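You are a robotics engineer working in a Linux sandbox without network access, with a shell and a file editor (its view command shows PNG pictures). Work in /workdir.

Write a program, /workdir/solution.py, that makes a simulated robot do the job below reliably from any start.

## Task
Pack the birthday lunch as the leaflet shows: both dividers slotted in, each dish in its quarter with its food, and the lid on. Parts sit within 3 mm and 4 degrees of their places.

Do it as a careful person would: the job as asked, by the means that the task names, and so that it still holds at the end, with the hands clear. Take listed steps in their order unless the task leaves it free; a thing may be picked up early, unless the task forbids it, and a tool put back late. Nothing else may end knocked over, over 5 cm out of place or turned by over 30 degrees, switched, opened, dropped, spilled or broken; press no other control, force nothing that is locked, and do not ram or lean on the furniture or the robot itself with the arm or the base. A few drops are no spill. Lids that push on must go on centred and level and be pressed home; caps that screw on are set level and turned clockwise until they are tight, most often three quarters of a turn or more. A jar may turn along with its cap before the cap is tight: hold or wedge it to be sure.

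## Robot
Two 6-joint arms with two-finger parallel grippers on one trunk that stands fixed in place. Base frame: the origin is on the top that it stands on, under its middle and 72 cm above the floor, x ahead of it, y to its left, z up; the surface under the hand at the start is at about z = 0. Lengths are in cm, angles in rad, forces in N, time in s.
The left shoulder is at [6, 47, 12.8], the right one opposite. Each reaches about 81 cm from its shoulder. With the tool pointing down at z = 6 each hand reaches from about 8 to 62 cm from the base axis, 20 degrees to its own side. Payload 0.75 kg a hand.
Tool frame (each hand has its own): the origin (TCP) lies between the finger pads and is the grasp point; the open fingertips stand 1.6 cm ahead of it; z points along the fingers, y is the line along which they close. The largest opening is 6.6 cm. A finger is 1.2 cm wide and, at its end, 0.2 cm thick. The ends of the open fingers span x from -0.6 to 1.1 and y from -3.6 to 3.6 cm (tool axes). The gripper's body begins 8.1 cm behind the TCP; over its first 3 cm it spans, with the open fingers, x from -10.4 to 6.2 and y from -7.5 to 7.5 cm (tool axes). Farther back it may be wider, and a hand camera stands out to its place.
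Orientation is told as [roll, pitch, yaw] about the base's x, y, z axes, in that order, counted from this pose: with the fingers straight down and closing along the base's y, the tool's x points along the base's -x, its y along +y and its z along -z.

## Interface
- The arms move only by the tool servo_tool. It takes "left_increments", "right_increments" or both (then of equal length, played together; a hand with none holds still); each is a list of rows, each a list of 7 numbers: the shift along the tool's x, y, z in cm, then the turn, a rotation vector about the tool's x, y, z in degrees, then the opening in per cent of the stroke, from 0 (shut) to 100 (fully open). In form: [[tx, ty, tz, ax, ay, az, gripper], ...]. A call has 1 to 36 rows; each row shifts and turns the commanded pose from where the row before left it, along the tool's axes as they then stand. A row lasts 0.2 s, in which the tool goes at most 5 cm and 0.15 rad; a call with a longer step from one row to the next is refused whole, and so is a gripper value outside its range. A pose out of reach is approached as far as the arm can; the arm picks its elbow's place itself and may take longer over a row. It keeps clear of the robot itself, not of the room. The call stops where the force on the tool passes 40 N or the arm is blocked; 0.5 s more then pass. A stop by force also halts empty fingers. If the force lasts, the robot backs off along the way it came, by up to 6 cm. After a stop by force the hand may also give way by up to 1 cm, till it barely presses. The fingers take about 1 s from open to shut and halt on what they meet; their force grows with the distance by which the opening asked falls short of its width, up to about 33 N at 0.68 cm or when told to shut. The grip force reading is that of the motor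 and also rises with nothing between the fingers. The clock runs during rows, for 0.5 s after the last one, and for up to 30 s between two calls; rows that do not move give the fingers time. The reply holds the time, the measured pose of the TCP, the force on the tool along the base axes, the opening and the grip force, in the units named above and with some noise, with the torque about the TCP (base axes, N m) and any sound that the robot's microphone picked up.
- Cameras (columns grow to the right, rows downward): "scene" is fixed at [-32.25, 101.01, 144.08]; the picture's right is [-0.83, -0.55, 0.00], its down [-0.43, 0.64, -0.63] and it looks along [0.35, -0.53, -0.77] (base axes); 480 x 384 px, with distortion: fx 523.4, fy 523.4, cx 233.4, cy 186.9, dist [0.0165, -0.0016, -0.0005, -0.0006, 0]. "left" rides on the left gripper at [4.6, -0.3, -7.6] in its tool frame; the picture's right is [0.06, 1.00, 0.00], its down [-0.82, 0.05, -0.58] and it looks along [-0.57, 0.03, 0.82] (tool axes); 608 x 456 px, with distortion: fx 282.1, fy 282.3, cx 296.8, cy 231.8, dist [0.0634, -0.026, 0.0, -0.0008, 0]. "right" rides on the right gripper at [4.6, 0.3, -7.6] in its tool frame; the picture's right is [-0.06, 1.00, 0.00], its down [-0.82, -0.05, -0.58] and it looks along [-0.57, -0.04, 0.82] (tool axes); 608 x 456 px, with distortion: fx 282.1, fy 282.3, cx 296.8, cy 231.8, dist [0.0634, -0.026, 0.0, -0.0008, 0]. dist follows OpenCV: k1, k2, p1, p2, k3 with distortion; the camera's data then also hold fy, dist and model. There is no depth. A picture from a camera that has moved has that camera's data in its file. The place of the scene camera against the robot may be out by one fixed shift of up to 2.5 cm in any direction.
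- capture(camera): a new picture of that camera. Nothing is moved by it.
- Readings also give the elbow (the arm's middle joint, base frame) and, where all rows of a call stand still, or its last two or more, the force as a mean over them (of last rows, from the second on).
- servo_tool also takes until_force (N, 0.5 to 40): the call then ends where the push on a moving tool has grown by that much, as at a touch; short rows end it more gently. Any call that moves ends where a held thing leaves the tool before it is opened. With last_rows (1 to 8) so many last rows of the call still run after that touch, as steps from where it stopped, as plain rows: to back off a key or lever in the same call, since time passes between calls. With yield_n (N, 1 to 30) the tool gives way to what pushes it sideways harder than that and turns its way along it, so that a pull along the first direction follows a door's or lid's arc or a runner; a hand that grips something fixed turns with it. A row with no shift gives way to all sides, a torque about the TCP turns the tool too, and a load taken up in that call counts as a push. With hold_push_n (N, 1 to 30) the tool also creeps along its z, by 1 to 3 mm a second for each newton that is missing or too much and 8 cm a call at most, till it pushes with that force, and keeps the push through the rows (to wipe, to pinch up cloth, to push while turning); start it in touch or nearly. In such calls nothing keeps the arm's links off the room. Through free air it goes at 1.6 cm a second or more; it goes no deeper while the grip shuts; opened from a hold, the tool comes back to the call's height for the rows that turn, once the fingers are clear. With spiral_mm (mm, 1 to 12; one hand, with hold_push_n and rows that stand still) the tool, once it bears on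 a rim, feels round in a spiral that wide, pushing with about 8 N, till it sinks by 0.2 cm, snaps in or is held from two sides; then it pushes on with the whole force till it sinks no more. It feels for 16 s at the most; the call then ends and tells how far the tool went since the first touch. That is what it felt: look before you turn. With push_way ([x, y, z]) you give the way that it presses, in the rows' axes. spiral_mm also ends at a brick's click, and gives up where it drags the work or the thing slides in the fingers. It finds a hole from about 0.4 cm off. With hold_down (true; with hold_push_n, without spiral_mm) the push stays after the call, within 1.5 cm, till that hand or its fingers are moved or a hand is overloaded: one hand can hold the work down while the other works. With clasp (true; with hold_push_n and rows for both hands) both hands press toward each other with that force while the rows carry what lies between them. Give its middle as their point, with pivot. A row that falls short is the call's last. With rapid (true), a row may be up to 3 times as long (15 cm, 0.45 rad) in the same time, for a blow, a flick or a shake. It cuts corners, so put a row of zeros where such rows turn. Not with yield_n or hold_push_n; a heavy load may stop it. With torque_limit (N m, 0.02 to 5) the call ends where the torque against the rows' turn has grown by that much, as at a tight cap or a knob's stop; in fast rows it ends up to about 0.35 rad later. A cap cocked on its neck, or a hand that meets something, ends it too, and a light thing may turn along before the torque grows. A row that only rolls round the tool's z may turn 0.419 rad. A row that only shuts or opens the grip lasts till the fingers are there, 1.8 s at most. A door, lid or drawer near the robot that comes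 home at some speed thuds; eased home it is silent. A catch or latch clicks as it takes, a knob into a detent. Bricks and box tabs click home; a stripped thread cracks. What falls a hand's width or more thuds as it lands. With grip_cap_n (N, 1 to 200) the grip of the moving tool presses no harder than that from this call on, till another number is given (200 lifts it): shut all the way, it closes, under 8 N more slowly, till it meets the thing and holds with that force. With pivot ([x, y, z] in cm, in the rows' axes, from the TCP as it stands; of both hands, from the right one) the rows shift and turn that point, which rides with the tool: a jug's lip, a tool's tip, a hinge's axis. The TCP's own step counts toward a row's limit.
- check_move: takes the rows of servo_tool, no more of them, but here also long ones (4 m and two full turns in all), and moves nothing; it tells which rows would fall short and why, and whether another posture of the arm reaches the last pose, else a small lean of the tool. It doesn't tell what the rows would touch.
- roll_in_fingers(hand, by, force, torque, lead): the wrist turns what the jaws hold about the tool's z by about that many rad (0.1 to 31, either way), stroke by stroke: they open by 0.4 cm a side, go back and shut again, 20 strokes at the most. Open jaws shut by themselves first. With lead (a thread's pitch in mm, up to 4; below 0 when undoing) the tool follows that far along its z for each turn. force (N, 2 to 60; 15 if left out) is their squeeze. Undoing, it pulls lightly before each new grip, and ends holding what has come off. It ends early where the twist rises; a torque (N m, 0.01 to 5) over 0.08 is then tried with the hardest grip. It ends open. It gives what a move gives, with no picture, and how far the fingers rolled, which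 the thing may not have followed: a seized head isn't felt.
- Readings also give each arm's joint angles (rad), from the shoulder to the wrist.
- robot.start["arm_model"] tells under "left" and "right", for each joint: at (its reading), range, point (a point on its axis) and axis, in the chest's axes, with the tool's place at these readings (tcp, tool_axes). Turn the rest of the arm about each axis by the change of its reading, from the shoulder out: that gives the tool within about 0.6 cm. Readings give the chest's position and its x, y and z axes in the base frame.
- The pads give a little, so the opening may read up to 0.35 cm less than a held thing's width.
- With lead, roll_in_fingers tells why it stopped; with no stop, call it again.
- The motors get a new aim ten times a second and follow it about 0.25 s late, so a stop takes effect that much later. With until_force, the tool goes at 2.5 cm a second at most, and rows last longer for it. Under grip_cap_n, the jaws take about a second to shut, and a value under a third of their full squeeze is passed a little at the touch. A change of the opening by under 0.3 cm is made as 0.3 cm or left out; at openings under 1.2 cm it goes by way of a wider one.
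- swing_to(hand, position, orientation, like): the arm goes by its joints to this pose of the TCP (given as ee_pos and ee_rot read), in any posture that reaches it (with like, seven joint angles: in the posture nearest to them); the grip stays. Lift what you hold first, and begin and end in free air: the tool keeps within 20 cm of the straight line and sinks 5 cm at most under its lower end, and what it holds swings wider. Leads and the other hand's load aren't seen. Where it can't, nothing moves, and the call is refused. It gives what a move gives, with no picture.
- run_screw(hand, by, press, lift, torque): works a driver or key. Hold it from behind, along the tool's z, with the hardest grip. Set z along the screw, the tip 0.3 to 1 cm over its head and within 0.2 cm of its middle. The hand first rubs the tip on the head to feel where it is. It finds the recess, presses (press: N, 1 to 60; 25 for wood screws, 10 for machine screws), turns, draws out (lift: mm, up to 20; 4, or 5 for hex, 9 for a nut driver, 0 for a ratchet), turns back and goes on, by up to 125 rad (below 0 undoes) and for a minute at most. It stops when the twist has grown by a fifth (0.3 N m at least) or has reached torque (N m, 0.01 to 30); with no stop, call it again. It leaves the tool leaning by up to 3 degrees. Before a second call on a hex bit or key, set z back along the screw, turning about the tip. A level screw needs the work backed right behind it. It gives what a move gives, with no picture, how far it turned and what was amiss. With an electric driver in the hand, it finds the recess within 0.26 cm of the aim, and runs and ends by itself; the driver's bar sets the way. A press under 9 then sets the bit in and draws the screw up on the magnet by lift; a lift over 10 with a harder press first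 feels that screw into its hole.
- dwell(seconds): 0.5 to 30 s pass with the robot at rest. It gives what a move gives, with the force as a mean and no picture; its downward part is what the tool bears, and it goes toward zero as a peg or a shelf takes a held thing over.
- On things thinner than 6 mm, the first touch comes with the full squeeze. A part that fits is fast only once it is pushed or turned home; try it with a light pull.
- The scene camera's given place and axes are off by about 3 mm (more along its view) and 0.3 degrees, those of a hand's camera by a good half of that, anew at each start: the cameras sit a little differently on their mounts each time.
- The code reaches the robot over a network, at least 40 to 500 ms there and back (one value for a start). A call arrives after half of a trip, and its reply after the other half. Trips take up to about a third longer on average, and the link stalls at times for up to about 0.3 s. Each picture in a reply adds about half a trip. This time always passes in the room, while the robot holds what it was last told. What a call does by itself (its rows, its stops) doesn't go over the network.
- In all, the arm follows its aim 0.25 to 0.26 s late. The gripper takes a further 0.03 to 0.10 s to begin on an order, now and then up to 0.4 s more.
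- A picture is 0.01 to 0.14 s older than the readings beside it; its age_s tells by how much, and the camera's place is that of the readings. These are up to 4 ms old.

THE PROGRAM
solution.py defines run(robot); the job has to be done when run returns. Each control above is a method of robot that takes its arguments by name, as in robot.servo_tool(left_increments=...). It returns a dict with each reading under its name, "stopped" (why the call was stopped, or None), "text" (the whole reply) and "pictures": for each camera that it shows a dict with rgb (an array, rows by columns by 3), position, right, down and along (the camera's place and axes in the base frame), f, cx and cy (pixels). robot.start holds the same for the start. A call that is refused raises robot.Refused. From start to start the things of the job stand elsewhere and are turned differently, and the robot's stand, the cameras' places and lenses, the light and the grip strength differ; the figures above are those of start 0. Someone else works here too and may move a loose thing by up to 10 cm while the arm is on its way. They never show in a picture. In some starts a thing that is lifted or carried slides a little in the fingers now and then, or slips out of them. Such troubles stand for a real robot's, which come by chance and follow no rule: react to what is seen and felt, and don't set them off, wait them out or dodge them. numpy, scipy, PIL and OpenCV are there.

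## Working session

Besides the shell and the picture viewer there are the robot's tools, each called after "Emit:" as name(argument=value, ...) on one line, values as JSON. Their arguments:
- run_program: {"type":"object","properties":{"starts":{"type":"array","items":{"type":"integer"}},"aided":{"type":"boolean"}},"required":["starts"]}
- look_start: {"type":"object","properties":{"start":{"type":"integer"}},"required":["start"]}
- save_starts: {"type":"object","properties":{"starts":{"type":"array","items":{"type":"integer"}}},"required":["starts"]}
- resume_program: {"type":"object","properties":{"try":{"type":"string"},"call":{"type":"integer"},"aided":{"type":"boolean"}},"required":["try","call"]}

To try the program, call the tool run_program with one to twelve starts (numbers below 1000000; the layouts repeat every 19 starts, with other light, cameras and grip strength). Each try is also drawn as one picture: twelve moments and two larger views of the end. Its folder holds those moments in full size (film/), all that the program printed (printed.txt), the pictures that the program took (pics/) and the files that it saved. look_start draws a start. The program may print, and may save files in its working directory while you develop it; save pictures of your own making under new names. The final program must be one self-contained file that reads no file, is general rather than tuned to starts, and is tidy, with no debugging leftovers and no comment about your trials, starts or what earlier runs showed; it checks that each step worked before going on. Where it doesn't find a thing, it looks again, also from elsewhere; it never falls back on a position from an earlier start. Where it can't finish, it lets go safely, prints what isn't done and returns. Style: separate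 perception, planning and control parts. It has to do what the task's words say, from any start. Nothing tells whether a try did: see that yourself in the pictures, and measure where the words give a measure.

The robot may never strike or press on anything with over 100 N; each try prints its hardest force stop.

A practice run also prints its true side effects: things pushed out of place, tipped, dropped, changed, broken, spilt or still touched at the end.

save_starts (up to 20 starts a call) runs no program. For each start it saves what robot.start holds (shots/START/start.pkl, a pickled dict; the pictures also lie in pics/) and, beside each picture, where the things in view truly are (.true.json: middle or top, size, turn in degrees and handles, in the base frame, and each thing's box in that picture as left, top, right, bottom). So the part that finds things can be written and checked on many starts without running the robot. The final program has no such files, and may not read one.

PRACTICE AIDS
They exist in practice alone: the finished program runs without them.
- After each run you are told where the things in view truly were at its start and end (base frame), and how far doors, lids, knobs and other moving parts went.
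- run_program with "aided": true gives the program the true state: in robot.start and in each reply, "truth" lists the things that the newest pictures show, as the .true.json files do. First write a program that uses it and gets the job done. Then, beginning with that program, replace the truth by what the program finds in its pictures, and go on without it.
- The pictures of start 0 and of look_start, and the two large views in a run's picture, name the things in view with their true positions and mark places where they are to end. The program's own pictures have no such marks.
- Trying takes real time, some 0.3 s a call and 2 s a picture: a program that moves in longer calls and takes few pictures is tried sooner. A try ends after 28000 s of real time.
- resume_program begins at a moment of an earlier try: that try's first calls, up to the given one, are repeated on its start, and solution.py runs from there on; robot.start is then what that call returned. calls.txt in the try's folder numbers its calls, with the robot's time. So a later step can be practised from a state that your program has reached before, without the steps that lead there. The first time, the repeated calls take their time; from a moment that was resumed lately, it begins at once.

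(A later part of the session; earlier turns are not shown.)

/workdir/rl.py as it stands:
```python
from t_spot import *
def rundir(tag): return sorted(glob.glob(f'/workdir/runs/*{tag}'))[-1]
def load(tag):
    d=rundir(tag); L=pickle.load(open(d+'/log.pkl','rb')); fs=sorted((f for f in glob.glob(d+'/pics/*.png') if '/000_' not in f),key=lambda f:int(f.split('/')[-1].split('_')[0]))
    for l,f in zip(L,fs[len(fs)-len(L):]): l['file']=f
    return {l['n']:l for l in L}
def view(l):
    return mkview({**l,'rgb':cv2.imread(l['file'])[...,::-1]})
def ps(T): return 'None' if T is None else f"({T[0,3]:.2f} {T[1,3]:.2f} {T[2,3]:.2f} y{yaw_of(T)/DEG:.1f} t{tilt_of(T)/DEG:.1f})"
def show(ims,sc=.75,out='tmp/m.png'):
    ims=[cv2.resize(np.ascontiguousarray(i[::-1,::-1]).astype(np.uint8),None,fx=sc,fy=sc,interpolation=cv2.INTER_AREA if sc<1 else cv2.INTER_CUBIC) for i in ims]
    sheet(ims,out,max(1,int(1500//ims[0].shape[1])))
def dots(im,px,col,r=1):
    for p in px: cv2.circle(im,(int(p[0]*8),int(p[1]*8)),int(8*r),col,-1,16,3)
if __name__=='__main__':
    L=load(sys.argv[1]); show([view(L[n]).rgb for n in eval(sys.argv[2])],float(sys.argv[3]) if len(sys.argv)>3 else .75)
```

Emit:
run_program(starts=[164,165,166,167,168,169,170,171,172,173,174,175])

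```text
start 164: the program ran to its end; ended at 1214 s after 699 calls; force stops 0; side effects: none; picture: runs/045_start164/film.png
truly, at the start (base frame, cm): lacquer lunch case middle [28.0, -5.0, 2.8], turned -90.0 degrees; long divider middle [28.7, -24.9, 2.8], turned 5.0 degrees; short divider middle [29.1, -29.3, 2.8], turned 5.0 degrees; blue oblong dish middle [44.2, 30.3, 1.8], turned -102.0 degrees; green oblong dish middle [41.6, 18.1, 1.8], turned -102.0 degrees; white round dish middle [35.4, 28.1, 2.2], turned -102.0 degrees; pink round dish middle [32.8, 15.8, 2.2], turned -102.0 degrees; grilled salmon piece middle [27.8, 36.9, 1.8], turned 59.0 degrees; omelette slice middle [18.5, 36.8, 1.2], turned -13.0 degrees; omelette slice middle [9.6, 20.9, 1.2], turned 151.0 degrees; simmered pumpkin piece middle [33.0, 40.7, 1.9], turned 47.0 degrees; moulded rice middle [25.7, 28.5, 2.4], turned 41.0 degrees; lacquer lid middle [30.5, -43.5, 1.5], turned 0.0 degrees; cypress serving board middle [33.0, 24.5, 0.4], turned -102.0 degrees; birthday lunch leaflet middle [57.3, -6.7, 13.3], turned -92.0 degrees; divider stand middle [28.9, -27.1, 1.0], turned 5.0 degrees
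truly, at the end (base frame, cm): lacquer lunch case middle [28.1, -5.1, 2.8], turned -90.0 degrees; long divider middle [28.0, -5.0, 2.6], turned -90.0 degrees; short divider middle [28.0, -5.0, 2.6], turned 0.0 degrees; blue oblong dish middle [32.8, 0.7, 1.6], turned -90.0 degrees; green oblong dish middle [23.3, -10.9, 1.6], turned -91.0 degrees; white round dish middle [32.7, -10.8, 2.0], turned 136.0 degrees; pink round dish middle [23.4, 0.7, 2.0], turned 124.0 degrees; grilled salmon piece middle [32.7, 0.7, 2.0], turned -88.0 degrees; omelette slice middle [23.3, -8.9, 2.2], turned -90.0 degrees; omelette slice middle [23.4, -12.9, 2.2], turned -90.0 degrees; simmered pumpkin piece middle [32.8, -10.8, 2.5], turned 0.0 degrees; moulded rice middle [23.4, 0.6, 2.6], turned -17.0 degrees; lacquer lid middle [28.0, -5.1, 6.4], turned 90.0 degrees; divider stand middle [28.9, -27.0, 1.0], turned 5.0 degrees; cypress serving board middle [33.0, 24.5, 0.4], turned -102.0 degrees
pink dish: the left arm stopped: stopped in row 9 (left hand): the held thing left the tool; the commanded pose is now the measured one
The pink dish slipped out of the fingers.
pink dish: the pink dish is not where it was seen
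pink dish: the pink dish is not where it was seen
omelette: the left arm stopped: stopped in row 5 (left hand): the held thing left the tool; the commanded pose is now the measured one
The omelette slipped out of the fingers.
Off their places: long divider 0.2 mm 0.1 deg, short divider 0.2 mm 0.2 deg, pink dish 1.3 mm 0.0 deg, white dish 1.0 mm 0.0 deg, green dish 0.6 mm 1.0 deg, blue dish 0.3 mm 0.2 deg, omelette 0.7 mm 0.8 deg, omelette 0.4 mm 0.0 deg, salmon 0.8 mm 1.1 deg, rice 1.5 mm 0.7 deg, pumpkin 0.8 mm 0.5 deg, lid 0.7 mm 0.1 deg
The lunch is packed.

start 165: the program ran to its end; ended at 1143 s after 809 calls; force stops 0; side effects: none; picture: runs/045_start165/film.png
truly, at the start (base frame, cm): lacquer lunch case middle [26.8, -18.6, 2.8], turned -87.0 degrees; long divider middle [29.3, -35.4, 2.8], turned -3.0 degrees; short divider middle [29.1, -39.8, 2.8], turned -3.0 degrees; blue oblong dish middle [44.2, 20.3, 1.8], turned -102.0 degrees; green oblong dish middle [41.6, 8.1, 1.8], turned -102.0 degrees; white round dish middle [35.4, 18.1, 2.2], turned -102.0 degrees; pink round dish middle [32.8, 5.8, 2.2], turned -102.0 degrees; grilled salmon piece middle [27.4, 26.9, 1.8], turned -105.0 degrees; omelette slice middle [23.6, 16.0, 2.0], turned -102.0 degrees; omelette slice middle [11.5, 14.1, 1.2], turned 131.0 degrees; simmered pumpkin piece middle [35.5, 30.7, 1.5], turned 67.0 degrees; moulded rice middle [28.5, 12.6, 2.4], turned -102.0 degrees; lacquer lid middle [30.5, -53.5, 1.5], turned 0.0 degrees; cypress serving board middle [33.0, 14.5, 0.4], turned -102.0 degrees; divider stand middle [29.2, -37.6, 1.0], turned -3.0 degrees; birthday lunch leaflet middle [57.0, -15.4, 13.3], turned -88.0 degrees
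truly, at the end (base frame, cm): lacquer lunch case middle [27.0, -18.5, 2.8], turned -87.0 degrees; simmered pumpkin piece middle [32.0, -24.1, 2.5], turned -87.0 degrees; lacquer lid middle [26.9, -18.6, 6.4], turned 93.0 degrees; divider stand middle [29.2, -37.7, 1.0], turned -3.0 degrees; cypress serving board middle [33.0, 14.5, 0.4], turned -102.0 degrees; birthday lunch leaflet middle [57.0, -15.4, 13.3], turned -88.0 degrees
Off their places: long divider 0.7 mm 0.0 deg, short divider 0.6 mm 0.0 deg, pink dish 1.2 mm 0.0 deg, white dish 0.7 mm 0.0 deg, green dish 1.3 mm 0.1 deg, blue dish 1.0 mm 0.0 deg, omelette 1.7 mm 0.2 deg, omelette 1.4 mm 0.4 deg, salmon 1.0 mm 1.1 deg, rice 0.7 mm 0.1 deg, pumpkin 0.5 mm 0.4 deg, lid 0.7 mm 0.2 deg
The lunch is packed.

start 166: the program ran to its end; ended at 889 s after 547 calls; force stops 0; side effects: none; picture: runs/045_start166/film.png
truly, at the start (base frame, cm): lacquer lunch case middle [28.0, -5.0, 2.8], turned -90.0 degrees; long divider middle [29.3, -26.2, 2.8], turned -1.0 degrees; short divider middle [29.2, -30.6, 2.8], turned -1.0 degrees; blue oblong dish middle [44.2, 30.3, 1.8], turned -102.0 degrees; green oblong dish middle [41.6, 18.1, 1.8], turned -102.0 degrees; white round dish middle [35.0, 30.0, 2.2], turned -4.0 degrees; pink round dish middle [32.8, 15.8, 2.2], turned -102.0 degrees; grilled salmon piece middle [28.5, 37.5, 1.8], turned -116.0 degrees; omelette slice middle [23.6, 26.0, 2.0], turned -102.0 degrees; omelette slice middle [18.1, 17.8, 2.0], turned -180.0 degrees; simmered pumpkin piece middle [21.5, 17.4, 2.3], turned 94.0 degrees; moulded rice middle [28.5, 22.6, 2.4], turned -102.0 degrees; lacquer lid middle [30.5, -43.5, 1.5], turned 0.0 degrees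; cypress serving board middle [33.0, 24.5, 0.4], turned -102.0 degrees; birthday lunch leaflet middle [55.8, -6.3, 13.3], turned -91.0 degrees; divider stand middle [29.3, -28.4, 1.0], turned -1.0 degrees
truly, at the end (base frame, cm): lacquer lunch case middle [27.9, -5.2, 2.8], turned -90.0 degrees; long divider middle [27.9, -5.2, 2.6], turned -90.0 degrees; pink round dish middle [23.1, 0.7, 2.0], turned 174.0 degrees; simmered pumpkin piece middle [32.5, -11.0, 2.5], turned 0.0 degrees; moulded rice middle [23.2, 0.7, 2.6], turned -18.0 degrees; lacquer lid middle [27.9, -5.3, 6.4], turned 90.0 degrees; divider stand middle [29.3, -28.4, 1.0], turned -1.0 degrees; cypress serving board middle [33.0, 24.5, 0.4], turned -102.0 degrees
salmon: the left arm stopped: stopped in row 4 (left hand): the held thing left the tool; the commanded pose is now the measured one
The salmon slipped out of the fingers.
Off their places: long divider 1.0 mm 0.2 deg, short divider 0.5 mm 0.1 deg, pink dish 1.5 mm 0.0 deg, white dish 1.1 mm 0.0 deg, green dish 0.6 mm 1.1 deg, blue dish 0.5 mm 0.1 deg, omelette 0.6 mm 0.0 deg, omelette 1.0 mm 0.9 deg, salmon 0.9 mm 0.8 deg, rice 1.6 mm 0.2 deg, pumpkin 1.3 mm 0.3 deg, lid 1.6 mm 0.1 deg
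The lunch is packed.

start 167: the program ran to its end; ended at 1011 s after 636 calls; force stops 0; side effects: none; picture: runs/045_start167/film.png
truly, at the start (base frame, cm): lacquer lunch case middle [26.5, -6.8, 2.8], turned -93.0 degrees; long divider middle [29.5, -25.0, 2.8], turned 0.0 degrees; short divider middle [29.5, -29.4, 2.8], turned 0.0 degrees; blue oblong dish middle [44.2, 30.3, 1.8], turned -102.0 degrees; green oblong dish middle [41.6, 18.1, 1.8], turned -102.0 degrees; white round dish middle [35.4, 28.1, 2.2], turned -102.0 degrees; pink round dish middle [32.8, 15.8, 2.2], turned -102.0 degrees; grilled salmon piece middle [27.3, 37.6, 1.8], turned 14.0 degrees; omelette slice middle [15.5, 32.1, 1.2], turned 95.0 degrees; omelette slice middle [20.3, 28.5, 2.0], turned 85.0 degrees; simmered pumpkin piece middle [34.0, 42.7, 1.5], turned -9.0 degrees; moulded rice middle [28.5, 22.6, 2.4], turned -102.0 degrees; lacquer lid middle [30.5, -43.5, 1.5], turned 0.0 degrees; cypress serving board middle [33.0, 24.5, 0.4], turned -102.0 degrees; birthday lunch leaflet middle [56.2, -10.2, 13.3], turned -93.0 degrees; divider stand middle [29.5, -27.2, 1.0], turned 0.0 degrees
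truly, at the end (base frame, cm): lacquer lunch case middle [26.5, -6.9, 2.8], turned -93.0 degrees; long divider middle [26.5, -6.9, 2.6], turned -93.0 degrees; short divider middle [26.6, -6.9, 2.6], turned -3.0 degrees; blue oblong dish middle [31.5, -1.3, 1.6], turned -94.0 degrees; green oblong dish middle [21.6, -12.5, 1.6], turned 88.0 degrees; white round dish middle [31.0, -13.0, 2.0], turned 180.0 degrees; pink round dish middle [22.2, -0.8, 2.0], turned -80.0 degrees; grilled salmon piece middle [31.6, -1.3, 2.0], turned -91.0 degrees; omelette slice middle [21.4, -14.5, 2.2], turned -93.0 degrees; omelette slice middle [21.6, -10.6, 2.2], turned -94.0 degrees; simmered pumpkin piece middle [30.9, -12.9, 2.5], turned 87.0 degrees; moulded rice middle [22.2, -0.8, 2.6], turned -165.0 degrees; lacquer lid middle [26.6, -6.8, 6.4], turned 87.0 degrees; divider stand middle [29.5, -27.4, 1.0], turned 0.0 degrees; cypress serving board middle [33.0, 24.5, 0.4], turned -102.0 degrees; birthday lunch leaflet middle [56.2, -10.2, 13.3], turned -93.0 degrees
pink dish: the pink dish is no longer where it was
pink dish: the pink dish lies elsewhere than it was seen
Off their places: long divider 0.2 mm 0.1 deg, short divider 0.4 mm 0.0 deg, pink dish 0.3 mm 0.0 deg, white dish 1.0 mm 0.0 deg, green dish 0.4 mm 0.6 deg, blue dish 0.7 mm 0.7 deg, omelette 0.5 mm 1.0 deg, omelette 1.2 mm 0.7 deg, salmon 0.6 mm 1.1 deg, rice 1.0 mm 0.1 deg, pumpkin 2.0 mm 0.5 deg, lid 0.7 mm 0.1 deg
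The lunch is packed.

start 168: the program ran to its end; ended at 856 s after 589 calls; force stops 0; side effects: none; picture: runs/045_start168/film.png
truly, at the start (base frame, cm): lacquer lunch case middle [28.0, -5.0, 2.8], turned -90.0 degrees; long divider middle [29.5, -25.0, 2.8], turned 0.0 degrees; short divider middle [29.5, -29.4, 2.8], turned 0.0 degrees; blue oblong dish middle [44.2, 30.3, 1.8], turned -102.0 degrees; green oblong dish middle [41.6, 18.1, 1.8], turned -102.0 degrees; white round dish middle [35.4, 28.1, 2.2], turned -102.0 degrees; pink round dish middle [32.8, 15.8, 2.2], turned -102.0 degrees; grilled salmon piece middle [25.5, 34.8, 1.8], turned -102.0 degrees; omelette slice middle [23.6, 26.0, 2.0], turned -102.0 degrees; omelette slice middle [9.7, 21.0, 1.2], turned 135.0 degrees; simmered pumpkin piece middle [32.0, 36.5, 2.3], turned -102.0 degrees; moulded rice middle [21.6, 20.0, 2.4], turned 100.0 degrees; lacquer lid middle [30.5, -43.5, 1.5], turned 0.0 degrees; divider stand middle [29.5, -27.2, 1.0], turned 0.0 degrees; cypress serving board middle [33.0, 24.5, 0.4], turned -102.0 degrees; birthday lunch leaflet middle [55.5, -5.0, 13.3], turned -90.0 degrees
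truly, at the end (base frame, cm): lacquer lunch case middle [28.0, -5.1, 2.8], turned -90.0 degrees; simmered pumpkin piece middle [32.8, -10.9, 2.5], turned 0.0 degrees; lacquer lid middle [28.1, -5.1, 6.4], turned 90.0 degrees; divider stand middle [29.5, -27.4, 1.0], turned 0.0 degrees; cypress serving board middle [33.0, 24.5, 0.4], turned -102.0 degrees
blue dish: the blue dish is no longer where it was
blue dish: the blue dish lies elsewhere than it was seen
Off their places: long divider 0.0 mm 0.2 deg, short divider 0.2 mm 0.2 deg, pink dish 1.0 mm 0.0 deg, white dish 0.7 mm 0.0 deg, green dish 0.7 mm 0.8 deg, blue dish 1.8 mm 0.8 deg, omelette 1.3 mm 1.9 deg, omelette 1.2 mm 0.9 deg, salmon 1.3 mm 0.4 deg, rice 1.1 mm 0.0 deg, pumpkin 1.2 mm 0.2 deg, lid 0.9 mm 0.1 deg
The lunch is packed.

start 169: the program ran to its end; ended at 949 s after 658 calls; force stops 0; side effects: none; picture: runs/045_start169/film.png
truly, at the start (base frame, cm): lacquer lunch case middle [27.3, -10.3, 2.8], turned -90.0 degrees; long divider middle [29.5, -30.0, 2.8], turned 0.0 degrees; short divider middle [29.5, -34.4, 2.8], turned 0.0 degrees; blue oblong dish middle [44.2, 25.4, 1.8], turned -103.0 degrees; green oblong dish middle [41.3, 13.3, 1.8], turned -103.0 degrees; white round dish middle [35.4, 23.4, 2.2], turned -103.0 degrees; pink round dish middle [32.5, 11.3, 2.2], turned -103.0 degrees; grilled salmon piece middle [25.7, 30.4, 1.8], turned -103.0 degrees; omelette slice middle [22.5, 32.9, 2.0], turned 23.0 degrees; omelette slice middle [13.4, 11.9, 1.2], turned 5.0 degrees; simmered pumpkin piece middle [32.2, 31.9, 2.3], turned -103.0 degrees; moulded rice middle [26.1, 23.7, 2.4], turned -29.0 degrees; lacquer lid middle [30.5, -48.5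, 1.5], turned 0.0 degrees; cypress serving board middle [32.9, 19.9, 0.4], turned -103.0 degrees; birthday lunch leaflet middle [56.7, -11.4, 13.3], turned -92.0 degrees; divider stand middle [29.5, -32.2, 1.0], turned 0.0 degrees
truly, at the end (base frame, cm): lacquer lunch case middle [27.3, -10.3, 2.8], turned -90.0 degrees; simmered pumpkin piece middle [32.0, -16.3, 2.5], turned 0.0 degrees; lacquer lid middle [27.2, -10.4, 6.4], turned 90.0 degrees; divider stand middle [29.5, -32.2, 1.0], turned 0.0 degrees; cypress serving board middle [32.9, 19.9, 0.4], turned -103.0 degrees; birthday lunch leaflet middle [56.7, -11.4, 13.3], turned -92.0 degrees
long divider: the long divider lies elsewhere than it was seen
green dish: the other hand did not get hold of the green dish
Off their places: long divider 0.2 mm 0.1 deg, short divider 0.4 mm 0.1 deg, pink dish 0.4 mm 0.0 deg, white dish 0.3 mm 0.0 deg, green dish 1.6 mm 1.4 deg, blue dish 1.0 mm 0.8 deg, omelette 1.9 mm 0.1 deg, omelette 1.0 mm 0.7 deg, salmon 0.7 mm 1.0 deg, rice 0.4 mm 0.5 deg, pumpkin 1.6 mm 0.2 deg, lid 0.5 mm 0.1 deg
The lunch is packed.

start 170: the program ran to its end; ended at 929 s after 684 calls; force stops 0; side effects: none; picture: runs/045_start170/film.png
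truly, at the start (base frame, cm): lacquer lunch case middle [28.0, -15.0, 2.8], turned -90.0 degrees; long divider middle [29.5, -35.0, 2.8], turned 0.0 degrees; short divider middle [29.5, -39.4, 2.8], turned 0.0 degrees; blue oblong dish middle [44.2, 20.3, 1.8], turned -102.0 degrees; green oblong dish middle [41.6, 8.1, 1.8], turned -102.0 degrees; white round dish middle [35.4, 18.1, 2.2], turned -102.0 degrees; pink round dish middle [32.8, 5.8, 2.2], turned -102.0 degrees; grilled salmon piece middle [25.5, 24.8, 1.8], turned -102.0 degrees; omelette slice middle [16.2, 28.5, 1.2], turned -55.0 degrees; omelette slice middle [10.4, 14.7, 1.2], turned -60.0 degrees; simmered pumpkin piece middle [34.9, 31.1, 1.5], turned 97.0 degrees; moulded rice middle [28.5, 12.6, 2.4], turned -102.0 degrees; lacquer lid middle [30.5, -53.5, 1.5], turned 0.0 degrees; cypress serving board middle [33.0, 14.5, 0.4], turned -102.0 degrees; divider stand middle [29.5, -37.2, 1.0], turned 0.0 degrees; birthday lunch leaflet middle [55.9, -16.5, 13.3], turned -89.0 degrees
truly, at the end (base frame, cm): lacquer lunch case middle [28.2, -15.1, 2.8], turned -90.0 degrees; simmered pumpkin piece middle [33.0, -20.9, 2.5], turned 91.0 degrees; lacquer lid middle [28.2, -15.1, 6.4], turned 90.0 degrees; divider stand middle [29.5, -37.3, 1.0], turned 0.0 degrees; cypress serving board middle [33.0, 14.5, 0.4], turned -102.0 degrees; birthday lunch leaflet middle [55.9, -16.5, 13.3], turned -89.0 degrees
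omelette: the omelette is not where it was seen
Off their places: long divider 0.4 mm 0.0 deg, short divider 0.4 mm 0.1 deg, pink dish 1.9 mm 0.0 deg, white dish 0.4 mm 0.0 deg, green dish 1.5 mm 1.7 deg, blue dish 0.4 mm 0.8 deg, omelette 0.9 mm 0.1 deg, omelette 1.0 mm 0.6 deg, salmon 0.3 mm 0.8 deg, rice 1.0 mm 0.1 deg, pumpkin 0.6 mm 0.1 deg, lid 1.7 mm 0.2 deg
The lunch is packed.

start 171: the program ran to its end; ended at 1379 s after 786 calls; force stops 0; side effects: none; picture: runs/045_start171/film.png
truly, at the start (base frame, cm): lacquer lunch case middle [27.2, -3.6, 2.8], turned -88.0 degrees; long divider middle [29.5, -20.0, 2.8], turned 0.0 degrees; short divider middle [29.5, -24.4, 2.8], turned 0.0 degrees; blue oblong dish middle [44.2, 35.3, 1.8], turned -102.0 degrees; green oblong dish middle [41.6, 23.1, 1.8], turned -102.0 degrees; white round dish middle [35.4, 33.1, 2.2], turned -102.0 degrees; pink round dish middle [32.8, 20.8, 2.2], turned -102.0 degrees; grilled salmon piece middle [25.5, 39.8, 1.8], turned -102.0 degrees; omelette slice middle [22.4, 39.8, 2.0], turned 169.0 degrees; omelette slice middle [19.3, 25.5, 2.0], turned 138.0 degrees; simmered pumpkin piece middle [32.0, 41.5, 2.3], turned -102.0 degrees; moulded rice middle [26.6, 31.4, 2.4], turned -156.0 degrees; lacquer lid middle [30.5, -38.5, 1.5], turned 0.0 degrees; birthday lunch leaflet middle [56.2, -1.8, 13.3], turned -92.0 degrees; divider stand middle [29.5, -22.2, 1.0], turned 0.0 degrees; cypress serving board middle [33.0, 29.5, 0.4], turned -102.0 degrees
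truly, at the end (base frame, cm): lacquer lunch case middle [27.8, -3.8, 2.8], turned -89.0 degrees; long divider middle [27.8, -3.8, 2.6], turned -89.0 degrees; short divider middle [27.9, -3.8, 2.6], turned 1.0 degrees; blue oblong dish middle [32.3, 2.1, 1.6], turned 91.0 degrees; green oblong dish middle [23.1, -9.6, 1.6], turned -89.0 degrees; white round dish middle [32.6, -9.5, 2.0], turned -133.0 degrees; pink round dish middle [23.0, 2.0, 2.0], turned 166.0 degrees; grilled salmon piece middle [32.4, 2.0, 2.0], turned -88.0 degrees; omelette slice middle [23.2, -7.6, 2.2], turned -89.0 degrees; omelette slice middle [23.1, -11.6, 2.2], turned -90.0 degrees; simmered pumpkin piece middle [32.5, -9.6, 2.5], turned 91.0 degrees; moulded rice middle [23.0, 1.9, 2.6], turned -90.0 degrees; lacquer lid middle [27.8, -3.8, 6.4], turned 91.0 degrees; cypress serving board middle [33.0, 29.5, 0.4], turned -102.0 degrees; divider stand middle [29.5, -22.3, 1.0], turned 0.0 degrees
omelette: the omelette is no longer where it was
omelette: the omelette lies elsewhere than it was seen
Off their places: long divider 0.9 mm 0.1 deg, short divider 0.9 mm 0.1 deg, pink dish 0.9 mm 0.0 deg, white dish 0.8 mm 0.0 deg, green dish 0.9 mm 0.6 deg, blue dish 1.7 mm 0.1 deg, omelette 0.6 mm 0.8 deg, omelette 1.0 mm 0.3 deg, salmon 1.6 mm 1.0 deg, rice 1.2 mm 0.1 deg, pumpkin 1.2 mm 1.4 deg, lid 0.6 mm 0.2 deg
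The lunch is packed.

start 172: the program ran to its end; ended at 1254 s after 796 calls; force stops 0; side effects: none; picture: runs/045_start172/film.png
truly, at the start (base frame, cm): lacquer lunch case middle [26.6, -18.3, 2.8], turned -95.0 degrees; long divider middle [28.4, -34.9, 2.8], turned 1.0 degrees; short divider middle [28.5, -39.3, 2.8], turned 1.0 degrees; blue oblong dish middle [44.2, 20.3, 1.8], turned -102.0 degrees; green oblong dish middle [41.6, 8.1, 1.8], turned -102.0 degrees; white round dish middle [35.4, 18.1, 2.2], turned -102.0 degrees; pink round dish middle [32.8, 5.8, 2.2], turned -102.0 degrees; grilled salmon piece middle [25.5, 24.8, 1.8], turned -102.0 degrees; omelette slice middle [23.0, 26.9, 2.0], turned 169.0 degrees; omelette slice middle [8.9, 4.2, 1.2], turned 155.0 degrees; simmered pumpkin piece middle [37.1, 24.2, 2.3], turned 166.0 degrees; moulded rice middle [28.5, 12.6, 2.4], turned -102.0 degrees; lacquer lid middle [30.5, -53.5, 1.5], turned 0.0 degrees; divider stand middle [28.5, -37.1, 1.0], turned 1.0 degrees; cypress serving board middle [33.0, 14.5, 0.4], turned -102.0 degrees; birthday lunch leaflet middle [56.8, -15.8, 13.3], turned -91.0 degrees
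truly, at the end (base frame, cm): lacquer lunch case middle [17.2, -17.2, 2.8], turned -95.0 degrees; simmered pumpkin piece middle [21.5, -23.5, 2.5], turned -4.0 degrees; lacquer lid middle [17.2, -17.2, 6.4], turned 85.0 degrees; divider stand middle [28.5, -37.1, 1.0], turned 1.0 degrees; cypress serving board middle [33.0, 14.5, 0.4], turned -102.0 degrees; birthday lunch leaflet middle [56.8, -15.8, 13.3], turned -91.0 degrees
long divider: the case's rim did not show
long divider: the long divider lies elsewhere than it was seen
lid: the lid has slid in the fingers
Off their places: long divider 0.3 mm 0.0 deg, short divider 0.4 mm 0.1 deg, pink dish 0.1 mm 0.0 deg, white dish 1.0 mm 0.0 deg, green dish 0.4 mm 1.0 deg, blue dish 0.7 mm 0.7 deg, omelette 0.5 mm 0.1 deg, omelette 0.5 mm 0.4 deg, salmon 0.9 mm 1.2 deg, rice 1.1 mm 1.0 deg, pumpkin 1.4 mm 0.3 deg, lid 2.0 mm 0.1 deg
The lunch is packed.

start 173: the program ran to its end; ended at 990 s after 630 calls; force stops 0; side effects: none; picture: runs/045_start173/film.png
truly, at the start (base frame, cm): lacquer lunch case middle [26.8, -6.1, 2.8], turned -93.0 degrees; long divider middle [29.5, -25.0, 2.8], turned 0.0 degrees; short divider middle [29.5, -29.4, 2.8], turned 0.0 degrees; blue oblong dish middle [44.2, 30.3, 1.8], turned -102.0 degrees; green oblong dish middle [41.6, 18.1, 1.8], turned -102.0 degrees; white round dish middle [35.4, 28.1, 2.2], turned -102.0 degrees; pink round dish middle [32.8, 15.8, 2.2], turned -102.0 degrees; grilled salmon piece middle [24.8, 41.4, 1.7], turned -40.0 degrees; omelette slice middle [23.6, 26.0, 2.0], turned -102.0 degrees; omelette slice middle [16.5, 15.8, 1.7], turned -42.0 degrees; simmered pumpkin piece middle [36.5, 35.7, 2.3], turned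 51.0 degrees; moulded rice middle [28.5, 22.6, 2.4], turned -102.0 degrees; lacquer lid middle [30.5, -43.5, 1.5], turned 0.0 degrees; cypress serving board middle [33.0, 24.5, 0.4], turned -102.0 degrees; birthday lunch leaflet middle [55.5, -5.0, 13.3], turned -90.0 degrees; divider stand middle [29.5, -27.2, 1.0], turned 0.0 degrees
truly, at the end (base frame, cm): lacquer lunch case middle [17.0, -4.1, 2.8], turned -93.0 degrees; long divider middle [17.1, -4.1, 2.6], turned -93.0 degrees; short divider middle [17.1, -4.1, 2.6], turned -3.0 degrees; blue oblong dish middle [22.0, 1.5, 1.6], turned -93.0 degrees; green oblong dish middle [12.0, -9.8, 1.6], turned 88.0 degrees; white round dish middle [21.4, -10.1, 2.0], turned -18.0 degrees; pink round dish middle [12.6, 2.1, 2.0], turned 171.0 degrees; grilled salmon piece middle [22.0, 1.5, 2.0], turned -92.0 degrees; omelette slice middle [12.1, -7.7, 2.2], turned -93.0 degrees; omelette slice middle [11.9, -11.7, 2.2], turned -93.0 degrees; simmered pumpkin piece middle [21.5, -10.1, 2.5], turned 86.0 degrees; moulded rice middle [12.6, 2.1, 2.6], turned 51.0 degrees; lacquer lid middle [17.0, -4.2, 6.4], turned 87.0 degrees; divider stand middle [29.5, -27.3, 1.0], turned 0.0 degrees; cypress serving board middle [33.0, 24.5, 0.4], turned -102.0 degrees
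long divider: the long divider did not go all the way down
short divider: the short divider is not where it was seen
Off their places: long divider 0.3 mm 0.1 deg, short divider 0.3 mm 0.0 deg, pink dish 1.1 mm 0.0 deg, white dish 0.6 mm 0.0 deg, green dish 1.5 mm 1.2 deg, blue dish 0.8 mm 0.4 deg, omelette 1.4 mm 0.3 deg, omelette 1.1 mm 0.2 deg, salmon 0.6 mm 0.3 deg, rice 1.1 mm 0.3 deg, pumpkin 1.1 mm 0.3 deg, lid 0.7 mm 0.3 deg
The lunch is packed.

start 174: the program ran to its end; ended at 841 s after 595 calls; force stops 0; side effects: none; picture: runs/045_start174/film.png
truly, at the start (base frame, cm): lacquer lunch case middle [26.9, -1.0, 2.8], turned -94.0 degrees; long divider middle [29.5, -20.0, 2.8], turned 0.0 degrees; short divider middle [29.5, -24.4, 2.8], turned 0.0 degrees; blue oblong dish middle [45.0, 35.6, 1.8], turned -104.0 degrees; green oblong dish middle [42.0, 23.5, 1.8], turned -104.0 degrees; white round dish middle [36.2, 33.6, 2.2], turned -104.0 degrees; pink round dish middle [33.2, 21.5, 2.2], turned -104.0 degrees; grilled salmon piece middle [30.4, 41.5, 1.8], turned 93.0 degrees; omelette slice middle [24.3, 31.9, 2.0], turned -104.0 degrees; omelette slice middle [16.1, 20.0, 1.7], turned -120.0 degrees; simmered pumpkin piece middle [38.3, 46.8, 1.5], turned -11.0 degrees; moulded rice middle [29.1, 28.3, 2.4], turned -104.0 degrees; lacquer lid middle [30.5, -38.5, 1.5], turned 0.0 degrees; divider stand middle [29.5, -22.2, 1.0], turned 0.0 degrees; cypress serving board middle [33.7, 30.1, 0.4], turned -104.0 degrees; birthday lunch leaflet middle [57.1, -0.4, 13.3], turned -91.0 degrees
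truly, at the end (base frame, cm): lacquer lunch case middle [26.8, -1.4, 2.8], turned -94.0 degrees; long divider middle [26.8, -1.4, 2.6], turned -94.0 degrees; short divider middle [26.8, -1.4, 2.6], turned -4.0 degrees; blue oblong dish middle [31.9, 4.1, 1.6], turned -93.0 degrees; green oblong dish middle [21.6, -6.9, 1.6], turned 88.0 degrees; white round dish middle [31.1, -7.5, 2.0], turned 138.0 degrees; pink round dish middle [22.5, 4.7, 2.0], turned 160.0 degrees; grilled salmon piece middle [32.0, 4.0, 2.0], turned -93.0 degrees; omelette slice middle [21.8, -4.9, 2.2], turned -94.0 degrees; omelette slice middle [21.5, -8.8, 2.2], turned -94.0 degrees; simmered pumpkin piece middle [31.1, -7.5, 2.5], turned -4.0 degrees; moulded rice middle [22.6, 4.7, 2.6], turned 50.0 degrees; lacquer lid middle [26.8, -1.4, 6.4], turned 86.0 degrees; cypress serving board middle [33.7, 30.1, 0.4], turned -104.0 degrees; divider stand middle [29.5, -22.4, 1.0], turned 0.0 degrees
Off their places: long divider 0.8 mm 0.2 deg, short divider 0.3 mm 0.2 deg, pink dish 0.5 mm 0.0 deg, white dish 0.6 mm 0.0 deg, green dish 1.3 mm 2.0 deg, blue dish 0.2 mm 0.7 deg, omelette 0.9 mm 0.3 deg, omelette 1.1 mm 0.3 deg, salmon 0.5 mm 1.2 deg, rice 0.5 mm 0.2 deg, pumpkin 0.5 mm 0.3 deg, lid 0.9 mm 0.1 deg
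The lunch is packed.

start 175: the program ran to its end; ended at 1028 s after 602 calls; force stops 0; side effects: none; picture: runs/045_start175/film.png
truly, at the start (base frame, cm): lacquer lunch case middle [27.2, -6.3, 2.8], turned -93.0 degrees; long divider middle [29.5, -25.0, 2.8], turned 0.0 degrees; short divider middle [29.5, -29.4, 2.8], turned 0.0 degrees; blue oblong dish middle [44.2, 30.3, 1.8], turned -102.0 degrees; green oblong dish middle [41.6, 18.1, 1.8], turned -102.0 degrees; white round dish middle [35.4, 28.1, 2.2], turned -102.0 degrees; pink round dish middle [32.8, 15.8, 2.2], turned -102.0 degrees; grilled salmon piece middle [27.5, 33.7, 1.8], turned 69.0 degrees; omelette slice middle [22.4, 38.9, 2.0], turned 93.0 degrees; omelette slice middle [18.3, 17.3, 2.0], turned 71.0 degrees; simmered pumpkin piece middle [32.7, 40.8, 1.9], turned -59.0 degrees; moulded rice middle [28.5, 22.6, 2.4], turned -102.0 degrees; lacquer lid middle [30.5, -43.5, 1.5], turned 0.0 degrees; cypress serving board middle [33.0, 24.5, 0.4], turned -102.0 degrees; divider stand middle [29.5, -27.2, 1.0], turned 0.0 degrees; birthday lunch leaflet middle [55.5, -5.0, 13.3], turned -90.0 degrees
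truly, at the end (base frame, cm): lacquer lunch case middle [27.1, -6.6, 2.8], turned -93.0 degrees; simmered pumpkin piece middle [31.4, -12.8, 2.5], turned 87.0 degrees; lacquer lid middle [27.1, -6.6, 6.4], turned 87.0 degrees; divider stand middle [29.5, -27.2, 1.0], turned 0.0 degrees; cypress serving board middle [33.0, 24.5, 0.4], turned -102.0 degrees
Off their places: long divider 0.2 mm 0.1 deg, short divider 0.2 mm 0.0 deg, pink dish 0.8 mm 0.0 deg, white dish 0.4 mm 0.0 deg, green dish 0.3 mm 0.9 deg, blue dish 0.8 mm 0.1 deg, omelette 1.3 mm 0.7 deg, omelette 2.0 mm 0.2 deg, salmon 0.6 mm 1.4 deg, rice 0.6 mm 0.0 deg, pumpkin 1.1 mm 0.5 deg, lid 1.4 mm 0.0 deg
The lunch is packed.
```

```bash
cd /workdir && ls runs/045_start169 && cat runs/045_start169/printed.txt && wc -l runs/045_start169/calls.txt && ls runs/045_start169/pics | wc -l; cmp solution.py tmp/solution_045.py && echo same; cat acc.py | head -50
```

```text
calls.txt
film
film.png
pics
printed.txt
solution.py
long divider: the long divider lies elsewhere than it was seen
green dish: the other hand did not get hold of the green dish
Off their places: long divider 0.2 mm 0.1 deg, short divider 0.4 mm 0.1 deg, pink dish 0.4 mm 0.0 deg, white dish 0.3 mm 0.0 deg, green dish 1.6 mm 1.4 deg, blue dish 1.0 mm 0.8 deg, omelette 1.9 mm 0.1 deg, omelette 1.0 mm 0.7 deg, salmon 0.7 mm 1.0 deg, rice 0.4 mm 0.5 deg, pumpkin 1.6 mm 0.2 deg, lid 0.5 mm 0.1 deg
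The lunch is packed.
658 runs/045_start169/calls.txt
378
same
# accuracy of placements: truth against goal, measurement against truth
from rl import *
import re
GO={}
for t in leaflet_steps(): GO.setdefault(t.name,[]).append(t.goal)
def collect(tags):
  rows=[]
  for d in sorted(sum((glob.glob(f'/workdir/runs/{t}*') for t in tags),[])):
    L={l['n']:l for l in pickle.load(open(d+'/log.pkl','rb'))}; name=None; took=None
    for line in open(d+'/events.txt'):
        m=re.match(r'(\d+) (?:locate|seated) (.*?) ([lr]) (\S+)/',line)
        if m: name,hand,score=m[2],m[3],float(m[4])
        if 'took' in line: took=line.split()[2]
        m=re.match(r'(\d+) +home (\w+) \[(.*?)\] \((\S+) (\S+) (\S+) y(\S+)',line)
        if m and int(m[1]) in L and name in GO and 'divider' not in name and name!='lid':
            l=L[int(m[1])]; T=l['truth'] or []; c=[t for t in T if 'case' in t['name']]
            meas=np.array([float(m[4]),float(m[5])])
            if not c: continue
            cy=yaw_of(l['case']); cy=np.clip(cy,(c[0]['yaw']-.5)*DEG,(c[0]['yaw']+.5)*DEG)
            C=flat_pose(*c[0]['centre'][:2],0,cy)
            o=[(apply(inverse(C),t['centre'])[:2],t) for t in T if t['name']==NAMES[name]]
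            if not o: continue
            tr,t=min(o,key=lambda p:length(p[0]-meas)); g=min((G[:2,3] for G in GO[name]),key=lambda g:length(g-meas))
            if length(tr-meas)>1: continue
            rows.append(dict(run=d.split('/')[-1],n=int(m[1]),name=name,hand=hand,score=score,meas=meas-g,true=tr-g,took=took,g=g,ok=m[2]=='True',yaw=wrap(t['yaw']*DEG-cy-float(m[7])*DEG,np.pi)/DEG)); took=None
  return rows
if __name__=='__main__':
  R=collect(sys.argv[1:])
  for key in sorted({(r['name'],tuple(r['g'].round(1).tolist())) for r in R}):
    s=[r for r in R if (r['name'],tuple(r['g'].round(1).tolist()))==key]
    e=np.array([r['meas']-r['true'] for r in s]); p=np.array([r['true'] for r in s if r['took']]); 
    fin={r['run']:r for r in s}; f=np.array([length(r['true']) for r in fin.values()])
    print(f"{key[0]:11}{key[1]} n{len(s)} meas-true {e.mean(0)} sd {e.std(0)} | placed n{len(p)} med {np.median(p,0)} sd {p.std(0)} | final rms {np.sqrt((f**2).mean()):.2f} top {np.sort(f)[-3:]}")
```

View /workdir/runs/045_start169/film.png

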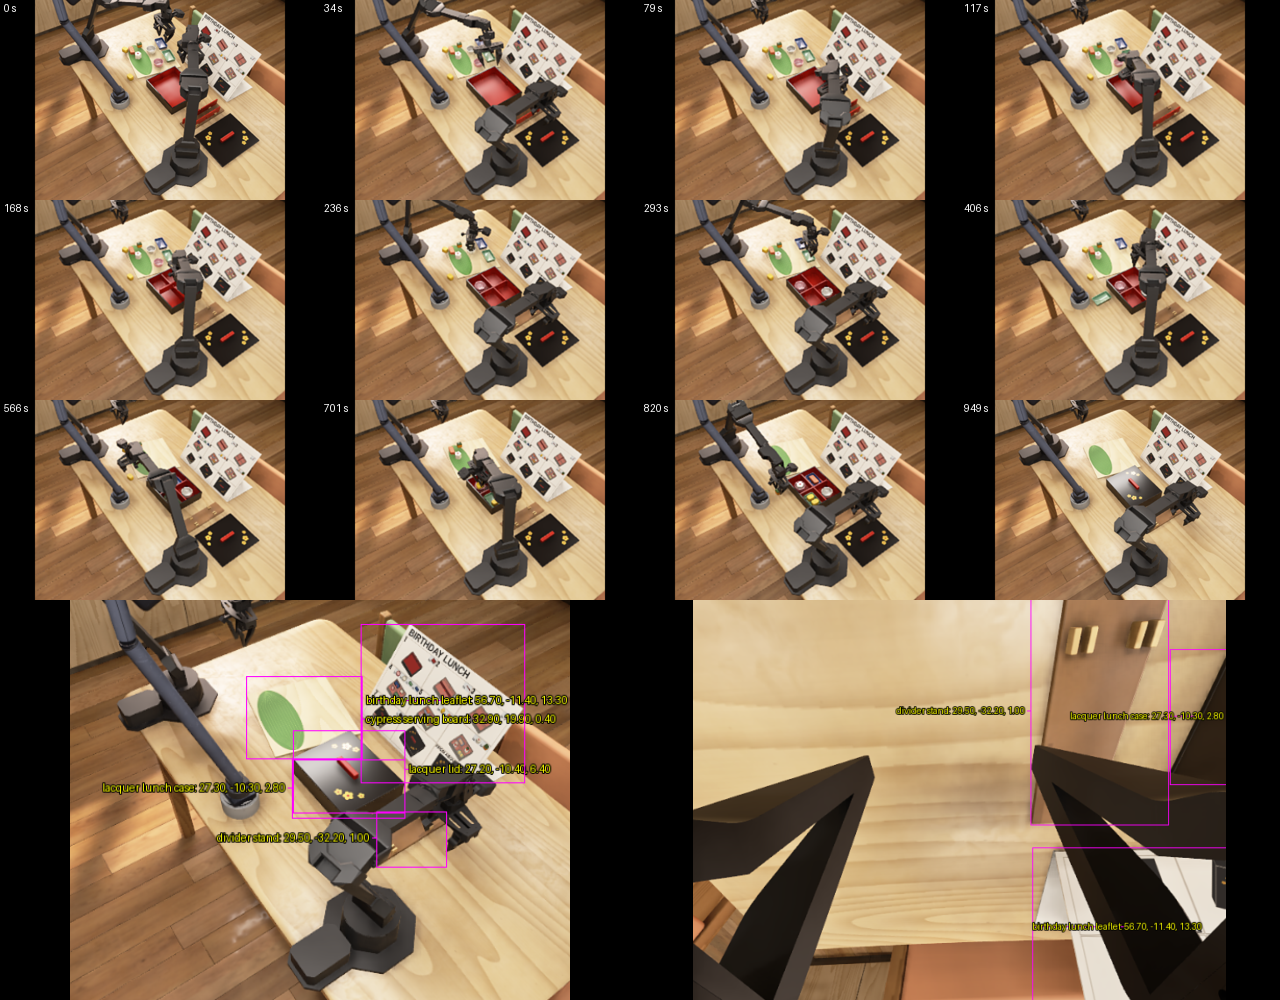

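```bash
cd /workdir && head -3 runs/045_start169/calls.txt | cut -c1-200; awk '{print}' runs/045_start169/calls.txt | cut -c1-130 | sed -n 205,275p; ls runs/045_start169/pics | grep png | sed -n 50,95p | tr '\n' ' '; cat tmp/mm.py
```

```text
1 0.8 s swing_to
2 3.0 s servo_tool
3 3.8 s swing_to
205 303.3 s servo_tool
206 304.3 s servo_tool
207 305.7 s servo_tool
208 307.2 s servo_tool
209 307.3 s capture
210 308.4 s servo_tool
211 311.4 s servo_tool
212 312.8 s servo_tool
213 314.8 s servo_tool
214 316.2 s servo_tool
215 317.4 s servo_tool
216 320.5 s servo_tool
217 321.3 s swing_to
218 324.7 s servo_tool
219 324.8 s capture
220 326.0 s servo_tool
221 326.1 s capture
222 335.8 s servo_tool
223 335.9 s capture
224 337.2 s servo_tool
225 338.0 s servo_tool
226 339.0 s servo_tool
227 339.1 s capture
228 340.6 s servo_tool
229 342.0 s servo_tool
230 343.6 s servo_tool
231 343.7 s capture
232 351.9 s servo_tool
233 354.3 s servo_tool
234 355.1 s swing_to
235 360.5 s servo_tool
236 364.4 s servo_tool
237 367.0 s servo_tool
238 367.9 s servo_tool
239 368.9 s servo_tool
240 369.9 s servo_tool
241 370.9 s servo_tool
242 372.5 s servo_tool
243 374.1 s servo_tool
244 375.9 s servo_tool
245 381.3 s servo_tool
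246 382.5 s servo_tool
247 382.6 s capture
248 390.8 s servo_tool
249 393.2 s servo_tool
250 394.4 s servo_tool
251 395.4 s servo_tool
252 397.0 s servo_tool
253 398.4 s servo_tool
254 399.6 s servo_tool
255 405.8 s servo_tool
256 405.9 s capture
257 409.6 s servo_tool
258 409.7 s capture
259 410.9 s servo_tool
260 411.0 s capture
261 415.9 s servo_tool
262 415.9 s capture
263 420.6 s servo_tool
264 421.4 s servo_tool
265 422.6 s servo_tool
266 422.7 s capture
267 423.9 s servo_tool
268 425.5 s servo_tool
269 427.1 s servo_tool
270 427.2 s capture
271 428.2 s servo_tool
272 431.4 s servo_tool
273 431.5 s capture
274 432.7 s servo_tool
275 433.7 s servo_tool
181_left.png 185_left.png 196_right.png 198_right.png 202_right.png 206_right.png 211_right.png 213_right.png 217_right.png 222_right.png 224_right.png 228_left.png 231_left.png 233_left.png 237_left.png 243_left.png 255_right.png 257_right.png 259_right.png 263_right.png 268_right.png 286_right.png 296_right.png 298_right.png 300_right.png 302_right.png 306_right.png 310_right.png 314_right.png 318_right.png 325_right.png 327_right.png 332_left.png 334_left.png 336_left.png 341_left.png 345_left.png 349_left.png 352_left.png 364_left.png 366_left.png 370_right.png 372_right.png 374_right.png 378_right.png 383_right.png import sys,cv2,numpy as np
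d=sys.argv[1]; s=float(sys.argv[2]); ims=[]
for n in sys.argv[3:]:
    im=cv2.imread(f'{d}/{n}.png'); im=cv2.resize(im,(int(608*s),int(456*s))); cv2.putText(im,n,(5,20),0,0.6,(0,255,255),2); ims.append(im)
c=max(1,int(1300//ims[0].shape[1]))
while len(ims)%c: ims.append(ims[0]*0)
cv2.imwrite('tmp/m.png',np.vstack([np.hstack(ims[i:i+c]) for i in range(0,len(ims),c)]))
```

```bash
cd /workdir && ./py tmp/mm.py runs/045_start169 0.7 pics/211_right pics/213_right pics/217_right pics/222_right pics/224_right pics/228_left pics/231_left pics/233_left pics/237_left pics/243_left pics/255_right pics/257_right
```

```text
(no output)
```

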